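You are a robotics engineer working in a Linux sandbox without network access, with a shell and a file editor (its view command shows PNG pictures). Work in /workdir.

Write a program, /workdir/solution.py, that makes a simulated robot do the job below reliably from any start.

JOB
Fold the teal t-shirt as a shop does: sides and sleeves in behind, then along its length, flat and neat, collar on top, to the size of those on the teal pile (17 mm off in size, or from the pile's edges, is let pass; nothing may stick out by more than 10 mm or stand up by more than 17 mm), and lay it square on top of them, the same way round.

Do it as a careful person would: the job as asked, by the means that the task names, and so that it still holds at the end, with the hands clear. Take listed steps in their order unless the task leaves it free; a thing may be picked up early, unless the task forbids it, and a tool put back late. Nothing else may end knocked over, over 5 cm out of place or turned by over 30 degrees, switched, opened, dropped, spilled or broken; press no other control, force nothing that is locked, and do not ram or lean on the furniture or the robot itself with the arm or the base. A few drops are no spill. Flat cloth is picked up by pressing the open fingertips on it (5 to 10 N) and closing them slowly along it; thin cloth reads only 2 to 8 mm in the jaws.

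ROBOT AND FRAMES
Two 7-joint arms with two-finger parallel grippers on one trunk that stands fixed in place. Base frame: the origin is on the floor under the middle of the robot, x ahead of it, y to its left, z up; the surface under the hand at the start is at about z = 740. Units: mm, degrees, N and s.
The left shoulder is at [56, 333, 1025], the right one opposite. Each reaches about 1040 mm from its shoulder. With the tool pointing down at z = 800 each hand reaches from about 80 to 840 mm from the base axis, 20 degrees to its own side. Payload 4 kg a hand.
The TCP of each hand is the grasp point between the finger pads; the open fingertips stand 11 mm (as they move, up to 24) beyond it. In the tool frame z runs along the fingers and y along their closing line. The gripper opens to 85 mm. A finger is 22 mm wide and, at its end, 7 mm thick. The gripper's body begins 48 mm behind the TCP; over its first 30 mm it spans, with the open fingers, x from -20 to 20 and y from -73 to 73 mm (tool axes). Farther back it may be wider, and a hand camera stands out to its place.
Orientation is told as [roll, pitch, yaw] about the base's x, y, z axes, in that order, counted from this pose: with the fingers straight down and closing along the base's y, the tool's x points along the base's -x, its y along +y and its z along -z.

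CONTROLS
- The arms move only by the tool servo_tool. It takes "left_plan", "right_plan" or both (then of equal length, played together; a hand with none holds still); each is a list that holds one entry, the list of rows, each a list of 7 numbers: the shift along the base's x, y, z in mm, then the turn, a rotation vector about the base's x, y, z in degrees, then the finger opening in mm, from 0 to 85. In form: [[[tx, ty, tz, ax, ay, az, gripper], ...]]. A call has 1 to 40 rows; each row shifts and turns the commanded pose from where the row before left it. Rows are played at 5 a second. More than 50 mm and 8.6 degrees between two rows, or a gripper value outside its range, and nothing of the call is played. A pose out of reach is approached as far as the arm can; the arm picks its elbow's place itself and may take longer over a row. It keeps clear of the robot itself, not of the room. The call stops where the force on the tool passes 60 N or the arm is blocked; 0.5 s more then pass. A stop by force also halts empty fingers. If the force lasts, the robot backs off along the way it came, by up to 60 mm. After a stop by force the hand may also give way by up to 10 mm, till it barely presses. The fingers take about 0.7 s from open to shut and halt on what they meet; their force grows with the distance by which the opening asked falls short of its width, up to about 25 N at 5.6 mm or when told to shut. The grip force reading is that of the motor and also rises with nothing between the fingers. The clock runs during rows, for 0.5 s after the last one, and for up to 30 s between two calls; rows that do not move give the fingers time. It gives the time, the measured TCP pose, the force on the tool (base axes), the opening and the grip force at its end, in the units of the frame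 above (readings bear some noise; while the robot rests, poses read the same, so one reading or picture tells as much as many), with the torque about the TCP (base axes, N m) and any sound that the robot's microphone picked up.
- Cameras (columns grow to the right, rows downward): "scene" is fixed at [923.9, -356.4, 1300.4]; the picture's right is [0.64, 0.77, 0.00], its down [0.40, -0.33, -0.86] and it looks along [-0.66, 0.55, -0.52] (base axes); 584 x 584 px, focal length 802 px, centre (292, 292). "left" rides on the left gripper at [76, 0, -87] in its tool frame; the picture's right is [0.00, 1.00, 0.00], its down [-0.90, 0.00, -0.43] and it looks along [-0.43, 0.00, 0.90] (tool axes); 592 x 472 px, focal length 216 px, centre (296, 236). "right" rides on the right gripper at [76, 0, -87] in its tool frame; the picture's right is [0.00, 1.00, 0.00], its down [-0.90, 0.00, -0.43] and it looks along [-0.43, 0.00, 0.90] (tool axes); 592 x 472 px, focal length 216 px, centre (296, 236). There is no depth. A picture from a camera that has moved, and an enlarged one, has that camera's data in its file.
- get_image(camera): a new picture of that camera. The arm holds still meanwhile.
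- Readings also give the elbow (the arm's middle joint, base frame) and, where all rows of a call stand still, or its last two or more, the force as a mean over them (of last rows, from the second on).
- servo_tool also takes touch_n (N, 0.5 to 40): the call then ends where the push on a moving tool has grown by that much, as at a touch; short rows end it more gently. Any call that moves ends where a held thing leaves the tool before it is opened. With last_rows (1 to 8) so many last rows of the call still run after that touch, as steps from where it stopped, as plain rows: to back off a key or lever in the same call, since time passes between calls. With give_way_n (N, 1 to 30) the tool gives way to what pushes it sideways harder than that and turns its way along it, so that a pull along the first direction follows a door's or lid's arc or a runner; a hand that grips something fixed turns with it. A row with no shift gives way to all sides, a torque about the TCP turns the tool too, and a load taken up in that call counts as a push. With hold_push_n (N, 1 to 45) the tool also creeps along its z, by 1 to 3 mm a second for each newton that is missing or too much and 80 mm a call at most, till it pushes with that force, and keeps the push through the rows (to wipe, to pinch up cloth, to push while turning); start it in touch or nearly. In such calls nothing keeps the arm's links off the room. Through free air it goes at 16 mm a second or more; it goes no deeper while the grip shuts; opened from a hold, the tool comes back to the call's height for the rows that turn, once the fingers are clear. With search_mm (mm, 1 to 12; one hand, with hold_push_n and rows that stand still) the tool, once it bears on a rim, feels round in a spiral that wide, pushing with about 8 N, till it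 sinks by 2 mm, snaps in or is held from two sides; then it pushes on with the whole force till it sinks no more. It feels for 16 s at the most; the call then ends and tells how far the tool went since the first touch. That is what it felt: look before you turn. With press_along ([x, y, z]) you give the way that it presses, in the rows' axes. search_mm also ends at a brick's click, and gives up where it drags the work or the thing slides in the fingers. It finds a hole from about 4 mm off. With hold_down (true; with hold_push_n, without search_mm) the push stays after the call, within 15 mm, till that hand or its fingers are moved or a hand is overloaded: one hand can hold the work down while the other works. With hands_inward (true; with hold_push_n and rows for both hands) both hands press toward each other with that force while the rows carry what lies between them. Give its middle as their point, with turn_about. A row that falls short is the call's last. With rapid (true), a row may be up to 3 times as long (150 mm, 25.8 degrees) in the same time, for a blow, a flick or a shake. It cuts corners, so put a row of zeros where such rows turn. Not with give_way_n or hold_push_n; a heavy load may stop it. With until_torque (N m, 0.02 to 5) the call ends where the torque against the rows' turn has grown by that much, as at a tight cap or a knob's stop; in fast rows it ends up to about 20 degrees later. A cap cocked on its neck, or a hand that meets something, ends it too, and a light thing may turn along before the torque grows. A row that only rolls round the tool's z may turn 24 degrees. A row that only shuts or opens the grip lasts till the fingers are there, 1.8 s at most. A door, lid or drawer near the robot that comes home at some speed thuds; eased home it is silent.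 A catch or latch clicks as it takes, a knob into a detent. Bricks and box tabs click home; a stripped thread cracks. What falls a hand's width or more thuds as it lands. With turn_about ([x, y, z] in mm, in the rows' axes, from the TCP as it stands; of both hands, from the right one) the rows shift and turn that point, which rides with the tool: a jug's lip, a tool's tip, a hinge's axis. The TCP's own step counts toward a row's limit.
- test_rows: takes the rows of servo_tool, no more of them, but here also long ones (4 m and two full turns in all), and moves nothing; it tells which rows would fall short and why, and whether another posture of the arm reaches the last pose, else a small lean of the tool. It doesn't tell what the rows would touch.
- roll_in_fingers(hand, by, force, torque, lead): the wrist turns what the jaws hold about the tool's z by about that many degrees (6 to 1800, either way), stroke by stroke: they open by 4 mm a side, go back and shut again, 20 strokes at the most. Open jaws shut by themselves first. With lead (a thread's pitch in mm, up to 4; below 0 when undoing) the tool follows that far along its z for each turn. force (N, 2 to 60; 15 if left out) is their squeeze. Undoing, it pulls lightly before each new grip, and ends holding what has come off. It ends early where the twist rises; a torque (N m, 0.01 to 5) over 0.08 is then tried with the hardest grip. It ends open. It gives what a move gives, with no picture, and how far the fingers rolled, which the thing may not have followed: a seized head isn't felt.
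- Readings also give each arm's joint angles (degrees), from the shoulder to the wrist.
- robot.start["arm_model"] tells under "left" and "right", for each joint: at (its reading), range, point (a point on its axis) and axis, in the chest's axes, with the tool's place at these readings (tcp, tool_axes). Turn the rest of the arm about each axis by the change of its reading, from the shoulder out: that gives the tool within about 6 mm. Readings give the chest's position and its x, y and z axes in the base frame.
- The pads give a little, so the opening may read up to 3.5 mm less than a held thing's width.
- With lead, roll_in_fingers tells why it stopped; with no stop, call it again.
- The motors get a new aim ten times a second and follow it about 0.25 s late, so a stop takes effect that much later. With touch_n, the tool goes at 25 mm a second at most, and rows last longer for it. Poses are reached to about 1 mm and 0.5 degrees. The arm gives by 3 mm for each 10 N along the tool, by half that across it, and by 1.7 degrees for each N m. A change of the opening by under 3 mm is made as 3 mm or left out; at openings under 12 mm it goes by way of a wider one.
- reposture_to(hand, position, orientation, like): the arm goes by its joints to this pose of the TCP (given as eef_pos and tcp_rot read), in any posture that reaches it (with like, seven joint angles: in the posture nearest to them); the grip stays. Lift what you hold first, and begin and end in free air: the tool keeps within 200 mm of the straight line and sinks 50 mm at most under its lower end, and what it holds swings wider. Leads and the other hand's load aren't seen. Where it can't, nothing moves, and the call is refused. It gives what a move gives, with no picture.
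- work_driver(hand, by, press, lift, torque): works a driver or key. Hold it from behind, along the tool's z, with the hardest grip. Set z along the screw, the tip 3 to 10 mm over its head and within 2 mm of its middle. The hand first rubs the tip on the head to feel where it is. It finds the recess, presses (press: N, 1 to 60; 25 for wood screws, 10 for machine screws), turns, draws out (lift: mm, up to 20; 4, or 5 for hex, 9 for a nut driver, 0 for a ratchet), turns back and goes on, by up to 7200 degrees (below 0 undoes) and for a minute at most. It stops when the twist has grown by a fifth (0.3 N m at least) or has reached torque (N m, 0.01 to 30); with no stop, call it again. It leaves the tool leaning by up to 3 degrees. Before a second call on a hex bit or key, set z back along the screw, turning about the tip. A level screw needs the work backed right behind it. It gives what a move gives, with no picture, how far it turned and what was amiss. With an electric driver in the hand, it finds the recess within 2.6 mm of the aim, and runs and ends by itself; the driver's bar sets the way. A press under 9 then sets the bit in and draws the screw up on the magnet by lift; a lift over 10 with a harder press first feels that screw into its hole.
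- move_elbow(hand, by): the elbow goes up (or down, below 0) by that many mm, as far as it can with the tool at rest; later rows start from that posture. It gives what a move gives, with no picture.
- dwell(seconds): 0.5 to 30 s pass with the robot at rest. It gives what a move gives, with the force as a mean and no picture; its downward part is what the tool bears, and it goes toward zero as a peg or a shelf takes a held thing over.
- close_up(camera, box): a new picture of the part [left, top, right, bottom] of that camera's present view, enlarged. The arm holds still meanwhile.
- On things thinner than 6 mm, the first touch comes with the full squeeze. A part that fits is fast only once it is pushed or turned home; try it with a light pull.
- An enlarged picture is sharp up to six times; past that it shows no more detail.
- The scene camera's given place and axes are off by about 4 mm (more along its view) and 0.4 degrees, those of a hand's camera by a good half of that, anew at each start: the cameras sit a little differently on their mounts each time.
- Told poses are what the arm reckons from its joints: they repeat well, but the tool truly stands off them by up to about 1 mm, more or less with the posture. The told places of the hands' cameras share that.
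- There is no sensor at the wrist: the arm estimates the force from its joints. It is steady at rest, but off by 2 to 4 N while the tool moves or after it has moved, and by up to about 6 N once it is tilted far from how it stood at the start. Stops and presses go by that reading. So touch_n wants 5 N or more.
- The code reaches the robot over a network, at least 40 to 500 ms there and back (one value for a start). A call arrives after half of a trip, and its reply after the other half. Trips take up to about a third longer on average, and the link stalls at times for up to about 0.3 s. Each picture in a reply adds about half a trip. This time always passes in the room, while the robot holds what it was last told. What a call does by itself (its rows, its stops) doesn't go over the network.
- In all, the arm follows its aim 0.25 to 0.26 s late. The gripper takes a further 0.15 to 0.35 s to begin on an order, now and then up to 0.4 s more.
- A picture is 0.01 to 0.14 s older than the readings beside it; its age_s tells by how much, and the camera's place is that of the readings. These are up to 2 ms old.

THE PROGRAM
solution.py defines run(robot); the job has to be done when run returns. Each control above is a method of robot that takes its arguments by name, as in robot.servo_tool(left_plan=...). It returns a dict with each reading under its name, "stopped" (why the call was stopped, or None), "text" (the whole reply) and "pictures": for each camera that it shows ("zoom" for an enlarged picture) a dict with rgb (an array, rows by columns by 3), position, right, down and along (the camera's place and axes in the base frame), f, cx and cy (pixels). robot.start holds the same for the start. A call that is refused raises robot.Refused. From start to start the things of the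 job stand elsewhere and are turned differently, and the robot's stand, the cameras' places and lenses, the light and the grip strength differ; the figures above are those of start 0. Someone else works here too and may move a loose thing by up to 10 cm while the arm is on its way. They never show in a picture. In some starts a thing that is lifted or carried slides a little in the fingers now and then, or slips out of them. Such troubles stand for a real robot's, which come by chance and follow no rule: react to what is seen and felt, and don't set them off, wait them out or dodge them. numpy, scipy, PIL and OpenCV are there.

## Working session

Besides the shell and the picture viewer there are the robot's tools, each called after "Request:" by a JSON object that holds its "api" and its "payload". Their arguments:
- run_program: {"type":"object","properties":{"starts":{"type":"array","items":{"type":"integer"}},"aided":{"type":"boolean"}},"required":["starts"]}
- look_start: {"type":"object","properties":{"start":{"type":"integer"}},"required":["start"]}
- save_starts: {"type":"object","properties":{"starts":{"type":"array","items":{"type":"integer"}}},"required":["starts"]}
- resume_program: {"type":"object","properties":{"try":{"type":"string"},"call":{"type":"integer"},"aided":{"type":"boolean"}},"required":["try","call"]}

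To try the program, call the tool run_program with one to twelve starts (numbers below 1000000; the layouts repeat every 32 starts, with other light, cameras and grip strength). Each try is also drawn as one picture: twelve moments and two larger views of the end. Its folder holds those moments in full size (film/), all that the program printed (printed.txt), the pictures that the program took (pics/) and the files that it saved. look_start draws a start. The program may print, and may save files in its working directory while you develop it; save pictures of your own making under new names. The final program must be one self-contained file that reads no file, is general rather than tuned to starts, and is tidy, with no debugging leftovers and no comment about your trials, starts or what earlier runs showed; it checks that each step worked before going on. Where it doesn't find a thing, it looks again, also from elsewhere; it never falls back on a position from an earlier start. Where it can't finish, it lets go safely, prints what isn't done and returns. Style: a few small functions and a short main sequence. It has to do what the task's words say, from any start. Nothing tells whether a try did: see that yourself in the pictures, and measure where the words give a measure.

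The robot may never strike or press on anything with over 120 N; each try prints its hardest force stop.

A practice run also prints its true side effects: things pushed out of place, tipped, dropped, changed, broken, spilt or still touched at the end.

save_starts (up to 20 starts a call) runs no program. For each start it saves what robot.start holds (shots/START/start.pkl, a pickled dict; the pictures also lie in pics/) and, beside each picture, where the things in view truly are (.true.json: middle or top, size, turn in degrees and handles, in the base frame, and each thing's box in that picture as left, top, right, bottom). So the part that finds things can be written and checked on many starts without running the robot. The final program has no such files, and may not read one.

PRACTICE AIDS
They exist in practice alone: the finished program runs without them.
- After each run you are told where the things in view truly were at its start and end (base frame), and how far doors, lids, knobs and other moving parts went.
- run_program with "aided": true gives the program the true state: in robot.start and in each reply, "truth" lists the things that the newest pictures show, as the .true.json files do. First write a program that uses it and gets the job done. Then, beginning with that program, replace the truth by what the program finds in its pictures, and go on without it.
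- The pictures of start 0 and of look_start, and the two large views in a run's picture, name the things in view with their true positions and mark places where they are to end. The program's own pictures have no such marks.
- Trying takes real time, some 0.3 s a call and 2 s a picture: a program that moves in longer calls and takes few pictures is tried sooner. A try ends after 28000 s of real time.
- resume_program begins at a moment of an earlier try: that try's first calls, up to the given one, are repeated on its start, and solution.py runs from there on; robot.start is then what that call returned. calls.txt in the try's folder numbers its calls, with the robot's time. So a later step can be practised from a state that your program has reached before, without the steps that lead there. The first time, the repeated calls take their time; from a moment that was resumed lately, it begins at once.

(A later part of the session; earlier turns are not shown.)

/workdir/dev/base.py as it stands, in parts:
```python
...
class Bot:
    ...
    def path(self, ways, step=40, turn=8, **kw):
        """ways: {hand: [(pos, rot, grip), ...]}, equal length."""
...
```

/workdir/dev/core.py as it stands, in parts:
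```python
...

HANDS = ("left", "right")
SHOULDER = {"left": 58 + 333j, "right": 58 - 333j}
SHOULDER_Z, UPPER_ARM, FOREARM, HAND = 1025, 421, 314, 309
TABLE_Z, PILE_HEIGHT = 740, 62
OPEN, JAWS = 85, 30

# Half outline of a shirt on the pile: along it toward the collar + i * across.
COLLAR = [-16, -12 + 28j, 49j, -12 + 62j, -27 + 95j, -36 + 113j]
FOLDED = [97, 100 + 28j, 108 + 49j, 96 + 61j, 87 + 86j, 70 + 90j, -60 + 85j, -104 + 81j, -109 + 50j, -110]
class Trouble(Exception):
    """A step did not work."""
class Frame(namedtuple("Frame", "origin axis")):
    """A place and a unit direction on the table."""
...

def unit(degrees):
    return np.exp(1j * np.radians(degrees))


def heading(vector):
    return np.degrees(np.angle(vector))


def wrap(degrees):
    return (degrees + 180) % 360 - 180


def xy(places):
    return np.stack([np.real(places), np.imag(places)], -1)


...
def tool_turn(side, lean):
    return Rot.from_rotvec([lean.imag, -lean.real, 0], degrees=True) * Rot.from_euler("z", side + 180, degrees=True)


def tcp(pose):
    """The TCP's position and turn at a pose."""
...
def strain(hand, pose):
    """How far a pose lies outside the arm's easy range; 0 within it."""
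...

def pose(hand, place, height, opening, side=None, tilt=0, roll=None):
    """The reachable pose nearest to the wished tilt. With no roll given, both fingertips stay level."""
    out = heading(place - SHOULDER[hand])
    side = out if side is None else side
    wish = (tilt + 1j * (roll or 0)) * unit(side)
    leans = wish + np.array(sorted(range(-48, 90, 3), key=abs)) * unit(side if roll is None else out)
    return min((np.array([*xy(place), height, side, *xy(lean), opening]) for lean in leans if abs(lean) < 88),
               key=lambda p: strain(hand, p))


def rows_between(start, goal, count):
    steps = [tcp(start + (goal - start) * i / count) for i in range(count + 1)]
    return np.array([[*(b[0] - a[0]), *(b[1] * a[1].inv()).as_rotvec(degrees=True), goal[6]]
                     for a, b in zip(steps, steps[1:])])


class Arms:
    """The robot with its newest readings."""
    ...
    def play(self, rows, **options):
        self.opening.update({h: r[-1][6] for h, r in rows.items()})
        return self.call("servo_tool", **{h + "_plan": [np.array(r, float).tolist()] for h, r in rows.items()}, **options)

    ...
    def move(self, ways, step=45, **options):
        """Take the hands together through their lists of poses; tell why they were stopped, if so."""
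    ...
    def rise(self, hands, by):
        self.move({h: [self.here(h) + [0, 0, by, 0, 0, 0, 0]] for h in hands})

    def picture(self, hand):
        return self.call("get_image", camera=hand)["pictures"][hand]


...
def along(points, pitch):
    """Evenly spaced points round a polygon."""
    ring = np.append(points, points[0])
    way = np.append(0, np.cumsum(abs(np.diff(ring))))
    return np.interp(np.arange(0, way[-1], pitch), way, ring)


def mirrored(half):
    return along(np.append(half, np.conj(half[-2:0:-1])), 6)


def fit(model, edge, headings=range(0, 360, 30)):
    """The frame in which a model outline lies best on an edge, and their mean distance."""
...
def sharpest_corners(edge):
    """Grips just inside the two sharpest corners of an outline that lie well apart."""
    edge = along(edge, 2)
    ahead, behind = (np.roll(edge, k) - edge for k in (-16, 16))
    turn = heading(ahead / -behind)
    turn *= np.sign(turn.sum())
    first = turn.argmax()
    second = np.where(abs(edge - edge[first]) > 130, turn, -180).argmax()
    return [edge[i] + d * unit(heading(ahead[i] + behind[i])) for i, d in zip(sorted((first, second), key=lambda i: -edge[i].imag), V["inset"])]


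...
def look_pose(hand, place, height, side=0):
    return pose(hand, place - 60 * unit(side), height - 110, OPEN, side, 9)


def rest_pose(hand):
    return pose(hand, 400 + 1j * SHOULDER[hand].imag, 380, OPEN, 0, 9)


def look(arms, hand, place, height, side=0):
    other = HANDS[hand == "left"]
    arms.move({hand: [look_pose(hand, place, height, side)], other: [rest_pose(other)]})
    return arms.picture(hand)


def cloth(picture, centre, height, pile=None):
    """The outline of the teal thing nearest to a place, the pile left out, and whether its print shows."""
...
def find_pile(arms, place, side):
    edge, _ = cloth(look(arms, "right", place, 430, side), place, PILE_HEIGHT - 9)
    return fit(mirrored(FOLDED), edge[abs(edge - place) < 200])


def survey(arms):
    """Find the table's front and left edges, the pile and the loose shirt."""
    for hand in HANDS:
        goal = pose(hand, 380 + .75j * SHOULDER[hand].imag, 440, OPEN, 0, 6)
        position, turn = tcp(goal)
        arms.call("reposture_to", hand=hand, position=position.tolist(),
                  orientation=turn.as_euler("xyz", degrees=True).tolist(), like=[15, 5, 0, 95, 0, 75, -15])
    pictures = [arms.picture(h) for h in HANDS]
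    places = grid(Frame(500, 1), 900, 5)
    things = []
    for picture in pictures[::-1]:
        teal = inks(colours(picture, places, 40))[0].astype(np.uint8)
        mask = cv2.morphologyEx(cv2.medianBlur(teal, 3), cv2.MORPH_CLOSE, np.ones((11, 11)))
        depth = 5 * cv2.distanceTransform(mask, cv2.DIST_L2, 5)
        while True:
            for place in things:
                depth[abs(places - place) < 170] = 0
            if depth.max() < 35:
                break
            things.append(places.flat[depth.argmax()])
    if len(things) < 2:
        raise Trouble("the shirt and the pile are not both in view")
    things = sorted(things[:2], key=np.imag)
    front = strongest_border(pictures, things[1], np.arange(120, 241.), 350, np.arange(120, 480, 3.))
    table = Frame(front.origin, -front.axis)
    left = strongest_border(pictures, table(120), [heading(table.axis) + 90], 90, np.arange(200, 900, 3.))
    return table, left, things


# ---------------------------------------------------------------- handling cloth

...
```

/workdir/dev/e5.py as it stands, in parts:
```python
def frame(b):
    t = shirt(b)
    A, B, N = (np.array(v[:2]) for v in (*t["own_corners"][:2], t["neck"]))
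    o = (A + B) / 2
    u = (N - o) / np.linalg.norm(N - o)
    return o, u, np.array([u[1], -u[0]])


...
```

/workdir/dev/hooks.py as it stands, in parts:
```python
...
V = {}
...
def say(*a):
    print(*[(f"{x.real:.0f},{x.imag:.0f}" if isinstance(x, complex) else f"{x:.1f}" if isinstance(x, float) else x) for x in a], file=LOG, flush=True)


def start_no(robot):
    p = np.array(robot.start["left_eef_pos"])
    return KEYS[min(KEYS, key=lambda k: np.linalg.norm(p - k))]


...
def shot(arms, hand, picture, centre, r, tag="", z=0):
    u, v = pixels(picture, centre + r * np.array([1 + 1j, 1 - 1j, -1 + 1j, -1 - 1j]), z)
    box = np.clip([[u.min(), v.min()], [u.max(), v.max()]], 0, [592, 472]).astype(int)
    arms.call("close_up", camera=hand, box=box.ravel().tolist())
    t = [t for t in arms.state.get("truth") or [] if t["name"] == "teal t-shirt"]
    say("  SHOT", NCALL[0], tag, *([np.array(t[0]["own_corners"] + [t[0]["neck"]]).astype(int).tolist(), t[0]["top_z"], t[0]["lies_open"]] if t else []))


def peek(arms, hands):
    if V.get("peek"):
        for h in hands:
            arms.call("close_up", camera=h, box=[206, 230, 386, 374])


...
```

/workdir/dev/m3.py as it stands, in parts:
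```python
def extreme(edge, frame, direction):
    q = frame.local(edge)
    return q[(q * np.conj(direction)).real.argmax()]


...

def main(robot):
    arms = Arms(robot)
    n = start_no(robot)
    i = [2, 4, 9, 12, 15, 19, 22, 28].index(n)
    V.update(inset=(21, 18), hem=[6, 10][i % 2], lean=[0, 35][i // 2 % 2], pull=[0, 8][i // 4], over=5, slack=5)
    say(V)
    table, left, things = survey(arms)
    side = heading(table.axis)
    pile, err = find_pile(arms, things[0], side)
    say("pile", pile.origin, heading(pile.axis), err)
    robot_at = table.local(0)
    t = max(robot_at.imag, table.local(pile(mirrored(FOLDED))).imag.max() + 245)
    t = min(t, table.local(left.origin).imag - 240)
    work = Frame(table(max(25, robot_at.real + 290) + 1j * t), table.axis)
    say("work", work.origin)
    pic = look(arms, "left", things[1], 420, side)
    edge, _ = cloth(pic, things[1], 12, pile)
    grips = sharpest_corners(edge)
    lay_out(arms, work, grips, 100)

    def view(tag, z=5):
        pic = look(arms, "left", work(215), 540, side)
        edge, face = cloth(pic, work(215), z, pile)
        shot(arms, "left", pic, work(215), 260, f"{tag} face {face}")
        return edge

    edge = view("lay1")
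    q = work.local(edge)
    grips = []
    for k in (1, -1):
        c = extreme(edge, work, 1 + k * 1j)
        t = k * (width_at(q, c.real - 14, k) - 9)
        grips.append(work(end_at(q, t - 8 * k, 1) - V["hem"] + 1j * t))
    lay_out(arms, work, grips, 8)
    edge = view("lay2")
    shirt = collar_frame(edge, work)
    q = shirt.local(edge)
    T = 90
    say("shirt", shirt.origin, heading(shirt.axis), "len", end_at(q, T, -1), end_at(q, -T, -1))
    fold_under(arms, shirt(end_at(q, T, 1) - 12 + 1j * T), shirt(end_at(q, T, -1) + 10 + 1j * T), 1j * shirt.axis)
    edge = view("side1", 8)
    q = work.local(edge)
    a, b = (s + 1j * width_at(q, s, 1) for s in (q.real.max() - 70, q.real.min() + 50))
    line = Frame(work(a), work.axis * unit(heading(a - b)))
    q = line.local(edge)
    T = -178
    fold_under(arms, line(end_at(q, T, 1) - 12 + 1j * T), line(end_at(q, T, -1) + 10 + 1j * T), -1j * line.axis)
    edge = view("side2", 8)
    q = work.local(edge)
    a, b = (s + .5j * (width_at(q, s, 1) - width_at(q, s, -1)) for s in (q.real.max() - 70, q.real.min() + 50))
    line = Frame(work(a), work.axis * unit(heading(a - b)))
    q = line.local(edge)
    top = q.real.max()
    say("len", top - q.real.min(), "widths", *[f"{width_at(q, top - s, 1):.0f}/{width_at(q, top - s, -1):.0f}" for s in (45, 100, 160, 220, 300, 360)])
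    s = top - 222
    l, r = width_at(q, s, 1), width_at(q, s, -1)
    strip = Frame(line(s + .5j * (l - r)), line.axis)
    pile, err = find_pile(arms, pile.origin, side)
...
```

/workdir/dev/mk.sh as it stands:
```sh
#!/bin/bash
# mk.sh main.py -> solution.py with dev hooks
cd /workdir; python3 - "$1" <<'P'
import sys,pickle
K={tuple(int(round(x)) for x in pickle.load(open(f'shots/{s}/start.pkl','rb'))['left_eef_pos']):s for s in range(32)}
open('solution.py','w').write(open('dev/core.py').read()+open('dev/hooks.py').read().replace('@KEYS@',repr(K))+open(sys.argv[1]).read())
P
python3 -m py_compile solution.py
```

View /tmp/o.jpg

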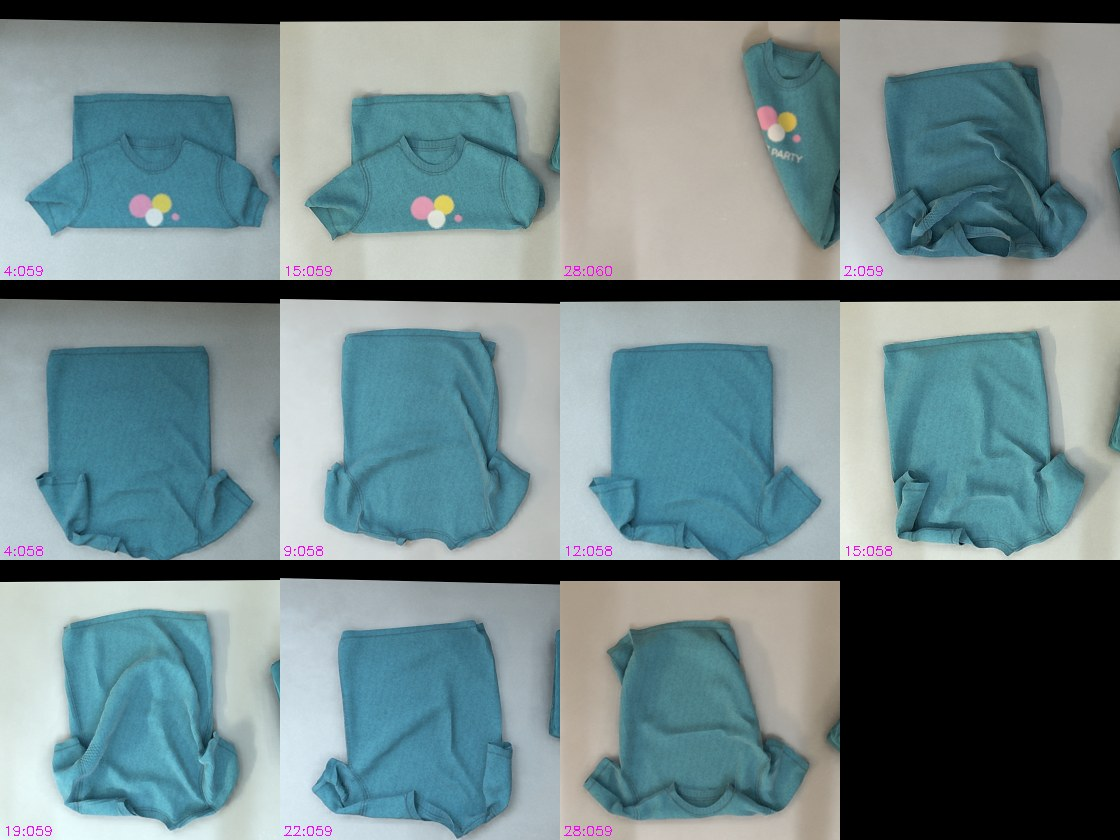

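```bash
cd /workdir; grep -h -E "^(widths|side |packet)" runs/012_start{2,9}/log.txt; tail -n1 -q runs/012_start{2,9}/log.txt | cut -c1-50; grep -h "|" runs/012_start2/log.txt | tail -1 | cut -c1-30; python3 - <<'P'
import pickle
s=pickle.load(open('shots/2/start.pkl','rb'))
for h in ('left','right'):
    m=s['arm_model'][h]
    print({k:(v if k!='joints' else [(j['at'],j['range']) for j in v]) for k,v in m.items()} if isinstance(m,dict) else m)
P
grep -n -A12 "^def body_frame" dev/m2.py; grep -h "^1[0-9]\[" runs/013_start2/calls.txt | head -3; sed -n 1,6p runs/013_start2/calls.txt | cut -c1-200
```

```text
side 1 151.8 -259,194 -375.8
side -1 140.9 -270,-172 -372.5
widths 99/100 99/99 91/84 85/88 80/49 -369.8
packet 181.8 -2.8 199.9
side 1 156.5 -256,166 -375.3
side -1 146.6 -277,-177 -371.0
widths 96/105 103/101 107/95 101/74 79/73 -380.6
packet 188.8 0.1 217.6
  SHOT 78 end [[543, -209, 807], [585, -344, 804],
  SHOT 78 end [[645, -364, 804], [643, -475, 803],
76[172|1272] L 400,333,380,-0,
{'at': [-12.46, 25.11, -37.06, 89.49, 15.67, 70.66, 152.79], 'range': [[-175.0, 175.0], [-126.0, 126.0], [-175.0, 175.0], [2.0, 145.0], [-175.0, 175.0], [-117.0, 117.0], [-175.0, 175.0]], 'point': [[60.0, 330.0, -128.4], [58.8, 335.2, 0.0], [144.6, 360.7, 190.5], [229.5, 374.3, 382.6], [402.1, 278.5, 315.4], [491.0, 232.6, 280.4], [490.9, 232.3, 112.9]], 'axis': [[0.0, 0.0, -1.0], [-0.2157, 0.9765, 0.0], [0.4144, 0.0915, 0.9055], [0.3608, 0.8969, -0.2558], [0.8392, -0.4318, -0.3305], [0.4573, 0.8893, -0.0009], [0.0001, -0.0011, -1.0]], 'slides': [False, False, False, False, False, False, False], 'tcp': [490.9, 232.1, -29.1], 'tool_axes': [[-1.0, 0.0, -0.0001], [0.0, 1.0, -0.0011], [0.0001, -0.0011, -1.0]]}
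{'at': [-12.87, 31.15, -50.9, 78.97, 23.92, 81.06, 142.41], 'range': [[-175.0, 175.0], [-126.0, 126.0], [-175.0, 175.0], [2.0, 145.0], [-175.0, 175.0], [-117.0, 117.0], [-175.0, 175.0]], 'point': [[60.0, -330.0, -128.4], [58.8, -335.2, 0.0], [163.5, -365.7, 180.0], [266.3, -385.1, 362.6], [426.2, -254.6, 332.6], [509.0, -190.7, 316.0], [508.6, -190.5, 148.5]], 'axis': [[0.0, 0.0, 1.0], [0.2228, 0.9749, 0.0], [-0.5043, 0.1152, -0.8558], [-0.507, 0.7628, 0.4015], [-0.7826, -0.6025, 0.1565], [-0.6099, 0.7925, 0.0012], [0.0016, -0.0002, 1.0]], 'slides': [False, False, False, False, False, False, False], 'tcp': [508.4, -190.5, 6.5], 'tool_axes': [[-1.0, 0.0002, 0.0016], [0.0002, 1.0, 0.0002], [-0.0016, 0.0002, -1.0]]}
8:def body_frame(edge, work):
9-    """Origin at the hem's middle, axis from the collar toward the hem."""
10-    frame = work
11-    for _ in range(2):
12-        q = frame.local(edge)
13-        far = q.real.max()
14-        mid = [(lambda t: s + .5j * (t.max() + t.min()))(q.imag[abs(q.real - s) < 3]) for s in (far - 115, far - 40)]
15-        a, b = (extreme(edge, frame, 1 + k * 1j) for k in (1, -1))
16-        axis = unit(heading(unit(heading(mid[1] - mid[0])) * .5 + unit(heading((a - b) / 1j))))
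17-        frame = Frame(frame(mid[1]), frame.axis * axis)
18-        q = frame.local(edge)
19-        frame = Frame(frame(np.median(q.real[(q.real > -40) & (abs(q.imag) < 70)])), frame.axis)
20-    return frame
1 9.2 s reposture_to
2 17.9 s reposture_to
3 18.0 s get_image
4 18.1 s get_image
5 20.5 s servo_tool
6 20.6 s get_image
```

```bash
cd /workdir; cp dev/core.py dev/core_013.py; python3 - <<'P'
s=open('dev/core.py').read()
a=s.index('def pose(hand'); b=s.index('def rows_between')
s=s[:a]+'''def pose(hand, place, height, opening, side, lean=0, level=False):
    """The reachable pose nearest to the wished lean. If level, it leans only across the jaws' closing line."""
    way = unit(side if level else heading(place - SHOULDER[hand]))
    leans = lean + np.array(sorted(range(-60, 90, 3), key=abs)) * way
    return min((np.array([*xy(place), height, side, *xy(lean), opening]) for lean in leans if abs(lean) < 88),
               key=lambda p: strain(hand, p))


'''+s[b:]
s=s.replace("height - 110, OPEN, side, 9)","height - 110, OPEN, side, 9 * unit(side), True)")
s=s.replace("380, OPEN, 0, 9)","380, OPEN, 0, 9, True)").replace("440, OPEN, 0, 6)","440, OPEN, 0, 6, True)")
s=s.replace('V["inset"]','(21, 18)')
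s=s.replace('''HANDS = ("left", "right")
''','''HANDS = ("left", "right")
SIGN = {"left": 1, "right": -1}
''')
s=s.replace('''def unit(degrees):''','''Grip = namedtuple("Grip", "place side lean")


def unit(degrees):''')
s=s[:s.index('# ---------------------------------------------------------------- handling cloth')]
s+='''def extreme(edge, direction):
    return edge[(edge * np.conj(direction)).real.argmax()]


def side_at(edge, s, k):
    """Where an outline's left (k = 1) or right side lies at a place along it."""
    return k * (k * edge.imag[abs(edge.real - s) <= max(4, abs(edge.real - s).min())]).max()


def end_at(edge, t, way):
    """Where an outline's far (way = 1) or near end lies at a place across it."""
    return side_at(1j * np.conj(edge), t, way)


def corner(edge, way, k, back, inset):
    """A place just inside an outline's corner."""
    t = side_at(edge, extreme(edge, way + k * 1j).real - way * back, k) - k * inset
    s = end_at(edge, t - 8 * k, way) - way * back
    return s + 1j * (side_at(edge, s, k) - k * inset)


def middle(edge, s):
    return s + .5j * (side_at(edge, s, 1) + side_at(edge, s, -1))


def collar_frame(edge, work):
    """The frame of a shirt that lies with its collar toward the robot: from between the neck's peaks to the hem."""
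    local = work.local(edge)
    hem = middle(local, local.real.max() - 45)
    body = local[abs(local.imag - hem.imag) < 125]
    line = -np.append(np.conj(COLLAR[:0:-1]), COLLAR)
    model = along(np.append(line, line[-2:0:-1]), 5)
    neck = fit(model, body[body.real < body.real.min() + 45], (-10, 10))[0].origin
    return Frame(work(neck), work.axis * unit(heading(hem - neck)))


# ---------------------------------------------------------------- handling cloth

def holds(arms, hand):
    return arms.state[hand + "_finger_gap"] > .6


def pinch(arms, grips, height=22, opening=JAWS):
    """Press the open fingertips on the cloth and shut them along it; an empty hand tries again."""
    if len(grips) > 1 and abs(grips["left"].place - grips["right"].place) < 125:
        raise Trouble("the grips are too close together")

    def above(hand, z, gap):
        return pose(hand, grips[hand].place, z, gap, *grips[hand][1:], level=True)

    press = dict(hold_push_n=7, press_along=[0, 0, -1])
    arms.move({h: [above(h, z, opening) for z in (height + 100, height)] for h in grips})
    empty = list(grips)
    for gap in (opening, opening + 10, opening + 20):
        arms.play({h: [[0, 0, (10 - height) / 3, 0, 0, 0, gap]] * 3 + [[.02, 0, 0, 0, 0, 0, gap]] * 7 for h in empty}, **press)
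        arms.play({h: [[.02, 0, 0, 0, 0, 0, 0]] * 5 for h in empty}, **press)
        arms.rise(empty, 12)
        peek(arms, empty)
        empty = [h for h in grips if not holds(arms, h)]
        if not empty:
            return
        arms.move({h: [above(h, height, gap + 10)] * 4 for h in empty})
    raise Trouble("the fingers did not catch the cloth")


def let_go(arms, hands, opening=JAWS):
    """Open the jaws where they are, draw them back off the cloth and lift them."""
    ways = {}
    for hand in hands:
        here = arms.here(hand)
        here[6] = opening
        back = -tcp(here)[1].apply([0, 0, -35])
        ways[hand] = [here] * 4 + [here + [*back, 0, 0, 0, 0], here + [*back[:2], 110, 0, 0, 0, 0]]
    arms.move(ways)


def together(*steps):
    return {h: [step[h] for step in steps] for h in steps[0]}


def pair(frame, s, z, half, tilt=0, inward=0, turn=0):
    """Poses of both shut hands, side by side on a frame's axis."""
    return {h: pose(h, frame(s + 1j * half * k), z, 0, heading(frame.axis) - turn * k, (tilt - 1j * inward * k) * frame.axis)
            for h, k in SIGN.items()}


def side_grip(frame, place, k, inward=5, turn=0):
    """Jaws astride the left (k = 1) or right side of the cloth."""
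    return Grip(frame(place), heading(frame.axis) - turn * k, (10 * (turn == 0) - 1j * inward * k) * frame.axis)


def stretch(arms, frame, half, turn):
    """Lift what both hands hold and draw them apart till it is taut; tell half their distance."""
    arms.rise(HANDS, 300)
    arms.move(together(pair(frame, 240, 450, half, 24, 8, turn)))
    arms.move(together(pair(frame, 240, 450, 240, 24, 8, turn)), step=5.1, touch_n=5)
    return abs(arms.place("left") - arms.place("right")) / 2 - 5


def open_heap(arms, work, places):
    """Lift the heap by two corners and draw it down toward the robot."""
    places = dict(zip(HANDS, sorted(places, key=lambda p: -work.local(p).imag)))
    grips = {}
    for hand, other in zip(HANDS, HANDS[::-1]):
        side, across, tilt = heading(places[hand] - SHOULDER[hand]), places[other] - places[hand], 18
        if abs(across) < 210:
            side, tilt = heading(across) + np.clip(wrap(side - heading(across)), -45, 45), 24
        grips[hand] = Grip(places[hand], side, tilt * unit(side))
    pinch(arms, grips, 26)
    half = stretch(arms, work, max(abs(across) / 2 - 10, 100), 18)
    arms.move(together(*(pair(work, s, z, half, 22, 8, 18) for s, z in ((480, 370), (400, 275), (145, 22), (100, 5)))))
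    let_go(arms, HANDS)


def spread(arms, work, edge):
    """Lift the shirt by its far corners and draw it down away from the robot."""
    places = {h: corner(edge, 1, k, 14, 10) for h, k in SIGN.items()}
    pinch(arms, {h: side_grip(work, places[h], k) for h, k in SIGN.items()}, 22, 36)
    half = stretch(arms, work, abs(places["left"] - places["right"]) / 2 - 15, 0)
    way = ((-20, 460, 10), (-20, 440, 10), (50, 350, 10), (375, 25, 30), (425, 5, 30))
    arms.move(together(*(pair(work, s, z, half, 15, inward) for s, z, inward in way)))
    let_go(arms, HANDS)


def turn_over(arms, grips, goals, landing, bows=None):
    """Carry what the hands hold in an arc to their goals, turning them as the cloth turns."""
    ways = {h: [] for h in grips}
    for angle in np.radians([30, 60, 90, 120, 150, 180]):
        share = (1 - np.cos(angle)) / 2
        for hand in grips:
            place, side, lean = (a + (b - a) * share for a, b in zip(grips[hand], goals[hand]))
            height = .42 * abs(goals[hand].place - grips[hand].place) * np.sin(angle) + landing * share
            ways[hand].append(pose(hand, place, height, 0, side, lean + (bows[hand] * np.sin(angle) if bows else 0)))
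    arms.move(ways, step=30)
    let_go(arms, grips)


def fold_side(arms, shirt, edge, far):
    """Fold one side with its sleeve over the back."""
    k, near = SIGN[far], HANDS[far == "left"]
    hem = corner(edge, 1, k, 14, 10)
    cuff = extreme(edge[edge.real < 260], -.15 + k * 1j) + 2 - 17j * k
    say("side", k, hem, cuff)
    ahead, out = heading(shirt.axis), heading(shirt(cuff) - SHOULDER[near])
    grips = {far: side_grip(shirt, hem, k), near: Grip(shirt(cuff), out, 22 * unit(out))}
    goals = {far: side_grip(shirt, np.conj(hem) + 1j * k * (WIDTH + 5), k, -25),
             near: Grip(shirt(np.conj(cuff) + 1j * k * (WIDTH + V["cuff"])), out - V["yaw"] * (out - ahead), 22 * unit(out))}
    pinch(arms, grips, 24, 36)
    turn_over(arms, grips, goals, 8)


def fold_length(arms, strip, edge):
    """Fold the collar's half over on the hem's."""
    hem = end_at(edge, 0, 1)
    over = 2 * LENGTH - hem + 11
    if V["plan"] == "Y":
        s, goal, turns = 42, hem + over - 42, (165, 0)
    else:
        s, goal, turns = hem - 14, over + 14, (0, 165)
    places = {h: s + 1j * (side_at(edge, s, k) - 12 * k) for h, k in SIGN.items()}
    say("length", hem, over, *places.values())
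    grips = {h: side_grip(strip, places[h], k, 10, turns[0]) for h, k in SIGN.items()}
    goals = {h: side_grip(strip, places[h] + goal - s, k, 30, turns[1]) for h, k in SIGN.items()}
    pinch(arms, grips, 32, 42)
    turn_over(arms, grips, goals, 14, {h: -8j * k * strip.axis for h, k in SIGN.items()})
    return goal + (-10 if V["plan"] == "Y" else 0)


def stack(arms, packet, edge, back, pile):
    """Take all layers at both sides of the open end, lift the packet and draw it down on the pile."""
    turn = 0 if V["plan"] == "Y" else 165
    way = -1 if turn else 1
    places = {h: 1j * (side_at(edge, -way * 8, k) - 13 * k) for h, k in SIGN.items()}
    pinch(arms, {h: side_grip(packet, places[h], k, V["lean"], turn) for h, k in SIGN.items()}, 42, 48)
    half = abs(places["left"] - places["right"]) / 2
    say("half", half)
    packet = Frame(packet(sum(places.values()) / 2), packet.axis)
    top, end = PILE_HEIGHT, LENGTH / 2 - back
    lift = [pair(packet, -way * s, z, half, 10 * (turn == 0), 24, turn * share) for s, z, share in ((30, 80, .8), (100, 170, .55), (140, top + 215, .5))]
    arms.move(together(*lift, pair(pile, -125, top + 215, half, 10, 24, turn * .5)), step=30)
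    arms.picture("scene")
    lay = ((-125, 180, .5), (-85, 130, .4), (end - 30, 28, .1), (end, 10, 0))
    arms.move(together(*(pair(pile, s, top + z, half, 15, 35, turn * share) for s, z, share in lay)), step=25)
    let_go(arms, HANDS, 38)
'''
s=s.replace("OPEN, JAWS = 85, 30\n","OPEN, JAWS = 85, 30\nLENGTH, WIDTH = 223, 183\n")
open('dev/core.py','w').write(s)
open('dev/m4.py','w').write('''

def main(robot):
    arms = Arms(robot)
    n = start_no(robot)
    i = [2, 4, 9, 13, 15, 16, 19, 22, 24, 25, 26, 28].index(n)
    V.update(plan="XY"[i % 2], lean=[5, 15, 25][i // 2 % 3], yaw=[2, 0][i // 6], cuff=0)
    say(V)
    table, left, things = survey(arms)
    side = heading(table.axis)
    pile, err = find_pile(arms, things[0], side)
    say("pile", pile.origin, heading(pile.axis), err)
    robot_at = table.local(0)
    t = max(robot_at.imag, table.local(pile(mirrored(FOLDED))).imag.max() + 245)
    t = min(t, table.local(left.origin).imag - 240)
    work = Frame(table(max(25, robot_at.real + 290) + 1j * t), table.axis)
    say("work", work.origin)
    pic = look(arms, "left", things[1], 420, side)
    edge, _ = cloth(pic, things[1], 12, pile)
    open_heap(arms, work, sharpest_corners(edge))

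    def view(tag, z=5):
        pic = look(arms, "left", work(225), 540, side)
        edge, face = cloth(pic, work(225), z, pile)
        shot(arms, "left", pic, work(225), 260, f"{tag} face {face}")
        return edge

    spread(arms, work, work.local(view("lay1")))
    edge = view("lay2")
    shirt = collar_frame(edge, work)
    say("shirt", shirt.origin, heading(shirt.axis))
    fold_side(arms, shirt, shirt.local(edge), "left")
    fold_side(arms, shirt, shirt.local(view("side1", 7)), "right")
    edge = view("side2", 8)
    q = shirt.local(edge)
    say("widths", *[f"{side_at(q, s, 1):.0f}/{side_at(q, s, -1):.0f}" for s in (45, 100, 160, 220, 300, 390)], q.real.min(), q.real.max())
    s = fold_length(arms, shirt, q)
    packet = Frame(shirt(s), shirt.axis)
    q = packet.local(view("length", 14))
    say("packet", q.real.min(), q.real.max(), q.imag.min(), q.imag.max())
    back = abs(q.real.max() if V["plan"] == "Y" else q.real.min())
    pile, err = find_pile(arms, pile.origin, side)
    say("pile", pile.origin, heading(pile.axis), err)
    V["peek"] = True
    stack(arms, packet, q, back, pile)
    pic = look(arms, "right", pile.origin, 430, side)
    shot(arms, "right", pic, pile.origin, 190, "end", 70)
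    q = pile.local(cloth(pic, pile.origin, 72)[0])
    say("END", q.real.min(), q.real.max(), q.imag.min(), q.imag.max())
''')
P
dev/mk.sh dev/m4.py; ls dev; cat > dev/fake.py <<'P'
# replay-free dry run: kinematic fake robot that checks row limits and prints strain
import sys,pickle,os,glob,json
sys.path.insert(0,'/workdir'); sys.path.insert(0,'/workdir/dev'); os.chdir('/tmp')
import numpy as np, solution as S
from scipy.spatial.transform import Rotation as Rot
from tools import loadpic
class Fake:
    def __init__(s,n):
        s.start=pickle.load(open(f'/workdir/shots/{n}/start.pkl','rb')); s.st=dict(s.start); s.rows=0
        for h in S.HANDS: s.set(h,*S.tcp(S.rest_pose(h)),85)
        s.start=dict(s.st)
    def set(s,h,p,R,g):
        s.st[h+'_eef_pos']=list(p); s.st[h+'_tcp_rot']=list(R.as_euler('xyz',degrees=True)); s.st[h+'_finger_gap']=max(g,3)
        f=R.apply([0,0,-1]); lean=S.unit(S.heading(complex(*f[:2])))*np.degrees(np.arccos(np.clip(-f[2],-1,1)))
        side=S.heading(complex(*(S.tool_turn(-180,lean).inv()*R).apply([-1,0,0])[:2]))
        w=np.array(p)-309*f; rel=S.wrap(side-S.heading(complex(*w[:2])-S.SHOULDER[h]))
        s.st[h+'_joint angles']=[0]*6+[rel*(-1 if h=='left' else 1)]
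        s.rel=max(getattr(s,'rel',0),abs(rel))
    def servo_tool(s,**a):
        s.rel=0
        for h in S.HANDS:
            if h+'_plan' in a:
                rows=np.array(a[h+'_plan'][0]); assert len(rows)<=40
                if 'touch_n' in a: rows=rows[:8]
                for r in rows:
                    assert np.linalg.norm(r[:3])<50 and np.linalg.norm(r[3:6])<8.6
                    s.set(h,np.array(s.st[h+'_eef_pos'])+r[:3],Rot.from_rotvec(r[3:6],degrees=True)*Rot.from_euler('xyz',s.st[h+'_tcp_rot'],degrees=True),r[6])
        s.st['clock']+=len(rows)/5+.5
        return dict(s.st,stopped='touch' if 'touch_n' in a else None,text=f'reach rel {s.rel:.0f}' if s.rel>150 else '')
    def get_image(s,camera): return dict(s.st,stopped=None,text='',pictures={camera:None})
    close_up=lambda s,**k:dict(s.st,stopped=None,text='')
HALF=[16,12+28j,49j,12+62j,40+128j,105+233j,183+190j,172+152j,425+152j,425]
if __name__=='__main__':
  for plan in 'XY':
    S.V.update(plan=plan,lean=15,yaw=2,cuff=0)
    a=S.Arms(Fake(2)); work=S.Frame(complex(sys.argv[1]),1); pile=S.Frame(complex(sys.argv[2]),S.unit(float(sys.argv[3])))
    flat=S.along(np.append(HALF,np.conj(HALF[-2:0:-1])),2)
    strip=flat.real+1j*np.clip(flat.imag,-92,92)
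    if plan=='X':
        S.open_heap(a,work,[work(150+130j),work(170-30j)]); S.spread(a,work,flat-80)
        sh=S.collar_frame(work(flat*S.unit(3)+15),work); S.say(sh.origin,S.heading(sh.axis))
        S.fold_side(a,sh,flat,'left'); S.fold_side(a,sh,flat,'right')
    s=S.fold_length(a,sh,strip); S.stack(a,S.Frame(sh(s),sh.axis),strip-200,50,pile)
  os.system("sed -E 's/ F[-0-9,]+ g[^ ]+ e[-0-9]+//g' /tmp/log.txt")
P
python3 dev/fake.py 425+150j 683-206j 13
```

```text
base.py
core.py
core_013.py
e1.py
e2.py
e3.py
e4.py
e5.py
e6.py
hooks.py
layouts.pkl
lib.py
m1.py
m2.py
m3.py
m4.py
mk.sh
tab.py
tools.py
v.py
w.py
1[4|0] L 575,280,26,-38,t24 R 595,120,26,52,t24 
2[6|0] L 575,280,10,-38,t24 R 595,120,10,52,t24 
3[8|0] L 576,280,9,-38,t24 R 595,120,9,52,t24 
4[8|0] L 576,280,21,-38,t24 R 595,120,21,52,t24 
5[10|0] L 576,280,321,-38,t24 R 595,120,321,52,t24 
6[12|0] L 665,250,450,-18,t25 R 665,50,450,18,t37 
7[14|0] L 665,290,450,-18,t25 R 665,10,450,18,t35 STOP touch
8[18|0] L 525,285,5,-18,t23 R 525,15,5,18,t23 
9[20|0] L 512,290,115,-18,t23 R 512,10,115,18,t23 
10[22|0] L 756,292,22,0,t11 R 756,8,22,-0,t17 
11[25|0] L 756,292,10,0,t11 R 756,8,10,-0,t17 
12[26|0] L 756,292,10,0,t11 R 757,8,10,-0,t17 
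13[27|0] L 756,292,22,0,t11 R 757,8,22,-0,t17 
14[29|0] L 756,292,322,0,t11 R 757,8,322,-0,t17 
15[30|0] L 665,277,450,-0,t25 R 665,23,450,0,t34 
16[32|0] L 665,316,450,-0,t25 R 665,-16,450,0,t32 STOP touch
17[38|0] L 850,311,5,-0,t39 R 850,-11,5,0,t41 
18[39|0] L 836,328,115,-0,t39 R 837,-30,115,0,t41 
439,152 2.7
side 1 411,142 108,216
19[43|0] L 843,313,24,3,t20 R 537,372,24,56,t31 
20[45|0] L 843,313,10,3,t20 R 537,372,10,56,t31 
21[47|0] L 844,313,10,3,t20 R 537,373,9,56,t31 
22[48|0] L 844,313,22,3,t20 R 537,373,21,56,t31 
23[52|0] L 848,217,8,3,t35 R 548,124,8,-50,t22 
24[54|0] L 833,204,118,3,t35 R 541,113,118,-50,t22 
side -1 411,-142 108,-216
25[56|0] L 557,-59,24,-38,t22 R 857,29,24,3,t37 
26[59|0] L 557,-59,10,-38,t22 R 857,29,10,3,t37 
27[60|0] L 558,-59,9,-38,t22 R 858,30,10,3,t37 
28[61|0] L 558,-59,21,-38,t22 R 858,30,22,3,t37 
29[65|0] L 545,190,8,44,t22 R 852,125,8,3,t55 
30[67|0] L 535,198,118,44,t22 R 823,125,118,3,t55 
length 425.0 32.0 411,80 411,-80
31[70|0] L 846,251,32,3,t21 R 854,91,32,3,t41 
32[72|0] L 846,251,10,3,t21 R 854,91,10,3,t41 
33[74|0] L 847,251,12,3,t21 R 855,92,12,3,t41 
34[74|0] L 847,251,24,3,t21 R 855,92,24,3,t41 
35[80|0] L 482,234,14,-162,t30 R 489,74,14,168,t30  reach rel 171
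36[81|0] L 481,251,124,-162,t30 R 490,57,124,168,t30  reach rel 174
37[83|0] L 482,233,42,-162,t15 R 489,75,42,168,t15  reach rel 167
38[85|0] L 482,233,10,-162,t15 R 489,75,10,168,t15  reach rel 160
39[87|0] L 482,232,13,-162,t15 R 489,76,13,168,t15  reach rel 160
40[88|0] L 482,232,25,-162,t15 R 489,76,25,168,t15  reach rel 160
half 79.0
41[94|1] L 543,-157,277,-70,t26 R 579,-311,277,95,t26  reach rel 155
43[97|1] L 725,-115,72,13,t38 R 761,-269,72,13,t38 
44[99|1] L 712,-98,182,13,t38 R 757,-290,182,13,t38 
length 425.0 32.0 42,80 42,-80
45[5|1] L 478,234,32,-162,t10 R 485,74,32,168,t10  reach rel 156
46[8|1] L 478,234,10,-162,t10 R 485,74,10,168,t10  reach rel 156
47[9|1] L 478,233,11,-162,t10 R 485,74,11,168,t10  reach rel 156
48[10|1] L 478,233,23,-162,t10 R 485,74,23,168,t10  reach rel 156
49[15|1] L 850,251,14,3,t37 R 858,92,14,3,t51  reach rel 154
50[17|1] L 839,269,124,3,t37 R 842,69,124,3,t51 
51[19|1] L 840,250,42,3,t24 R 848,92,42,3,t40 
52[21|1] L 840,250,10,3,t24 R 848,92,10,3,t40 
53[23|1] L 842,249,13,3,t24 R 850,93,13,3,t40 
54[24|1] L 842,249,25,3,t24 R 850,93,25,3,t40 
half 79.0
55[29|1] L 543,-157,277,13,t26 R 579,-311,277,13,t26 
57[33|1] L 725,-115,72,13,t38 R 761,-269,72,13,t38 
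58[34|1] L 712,-98,182,13,t38 R 757,-290,182,13,t38 
```

```bash
cd /workdir; sed -i 's/(165, 0)/(155, 0)/; s/(0, 165)/(0, 155)/; s/else 165/else 155/' dev/core.py; dev/mk.sh dev/m4.py
```

```text
(no output)
```

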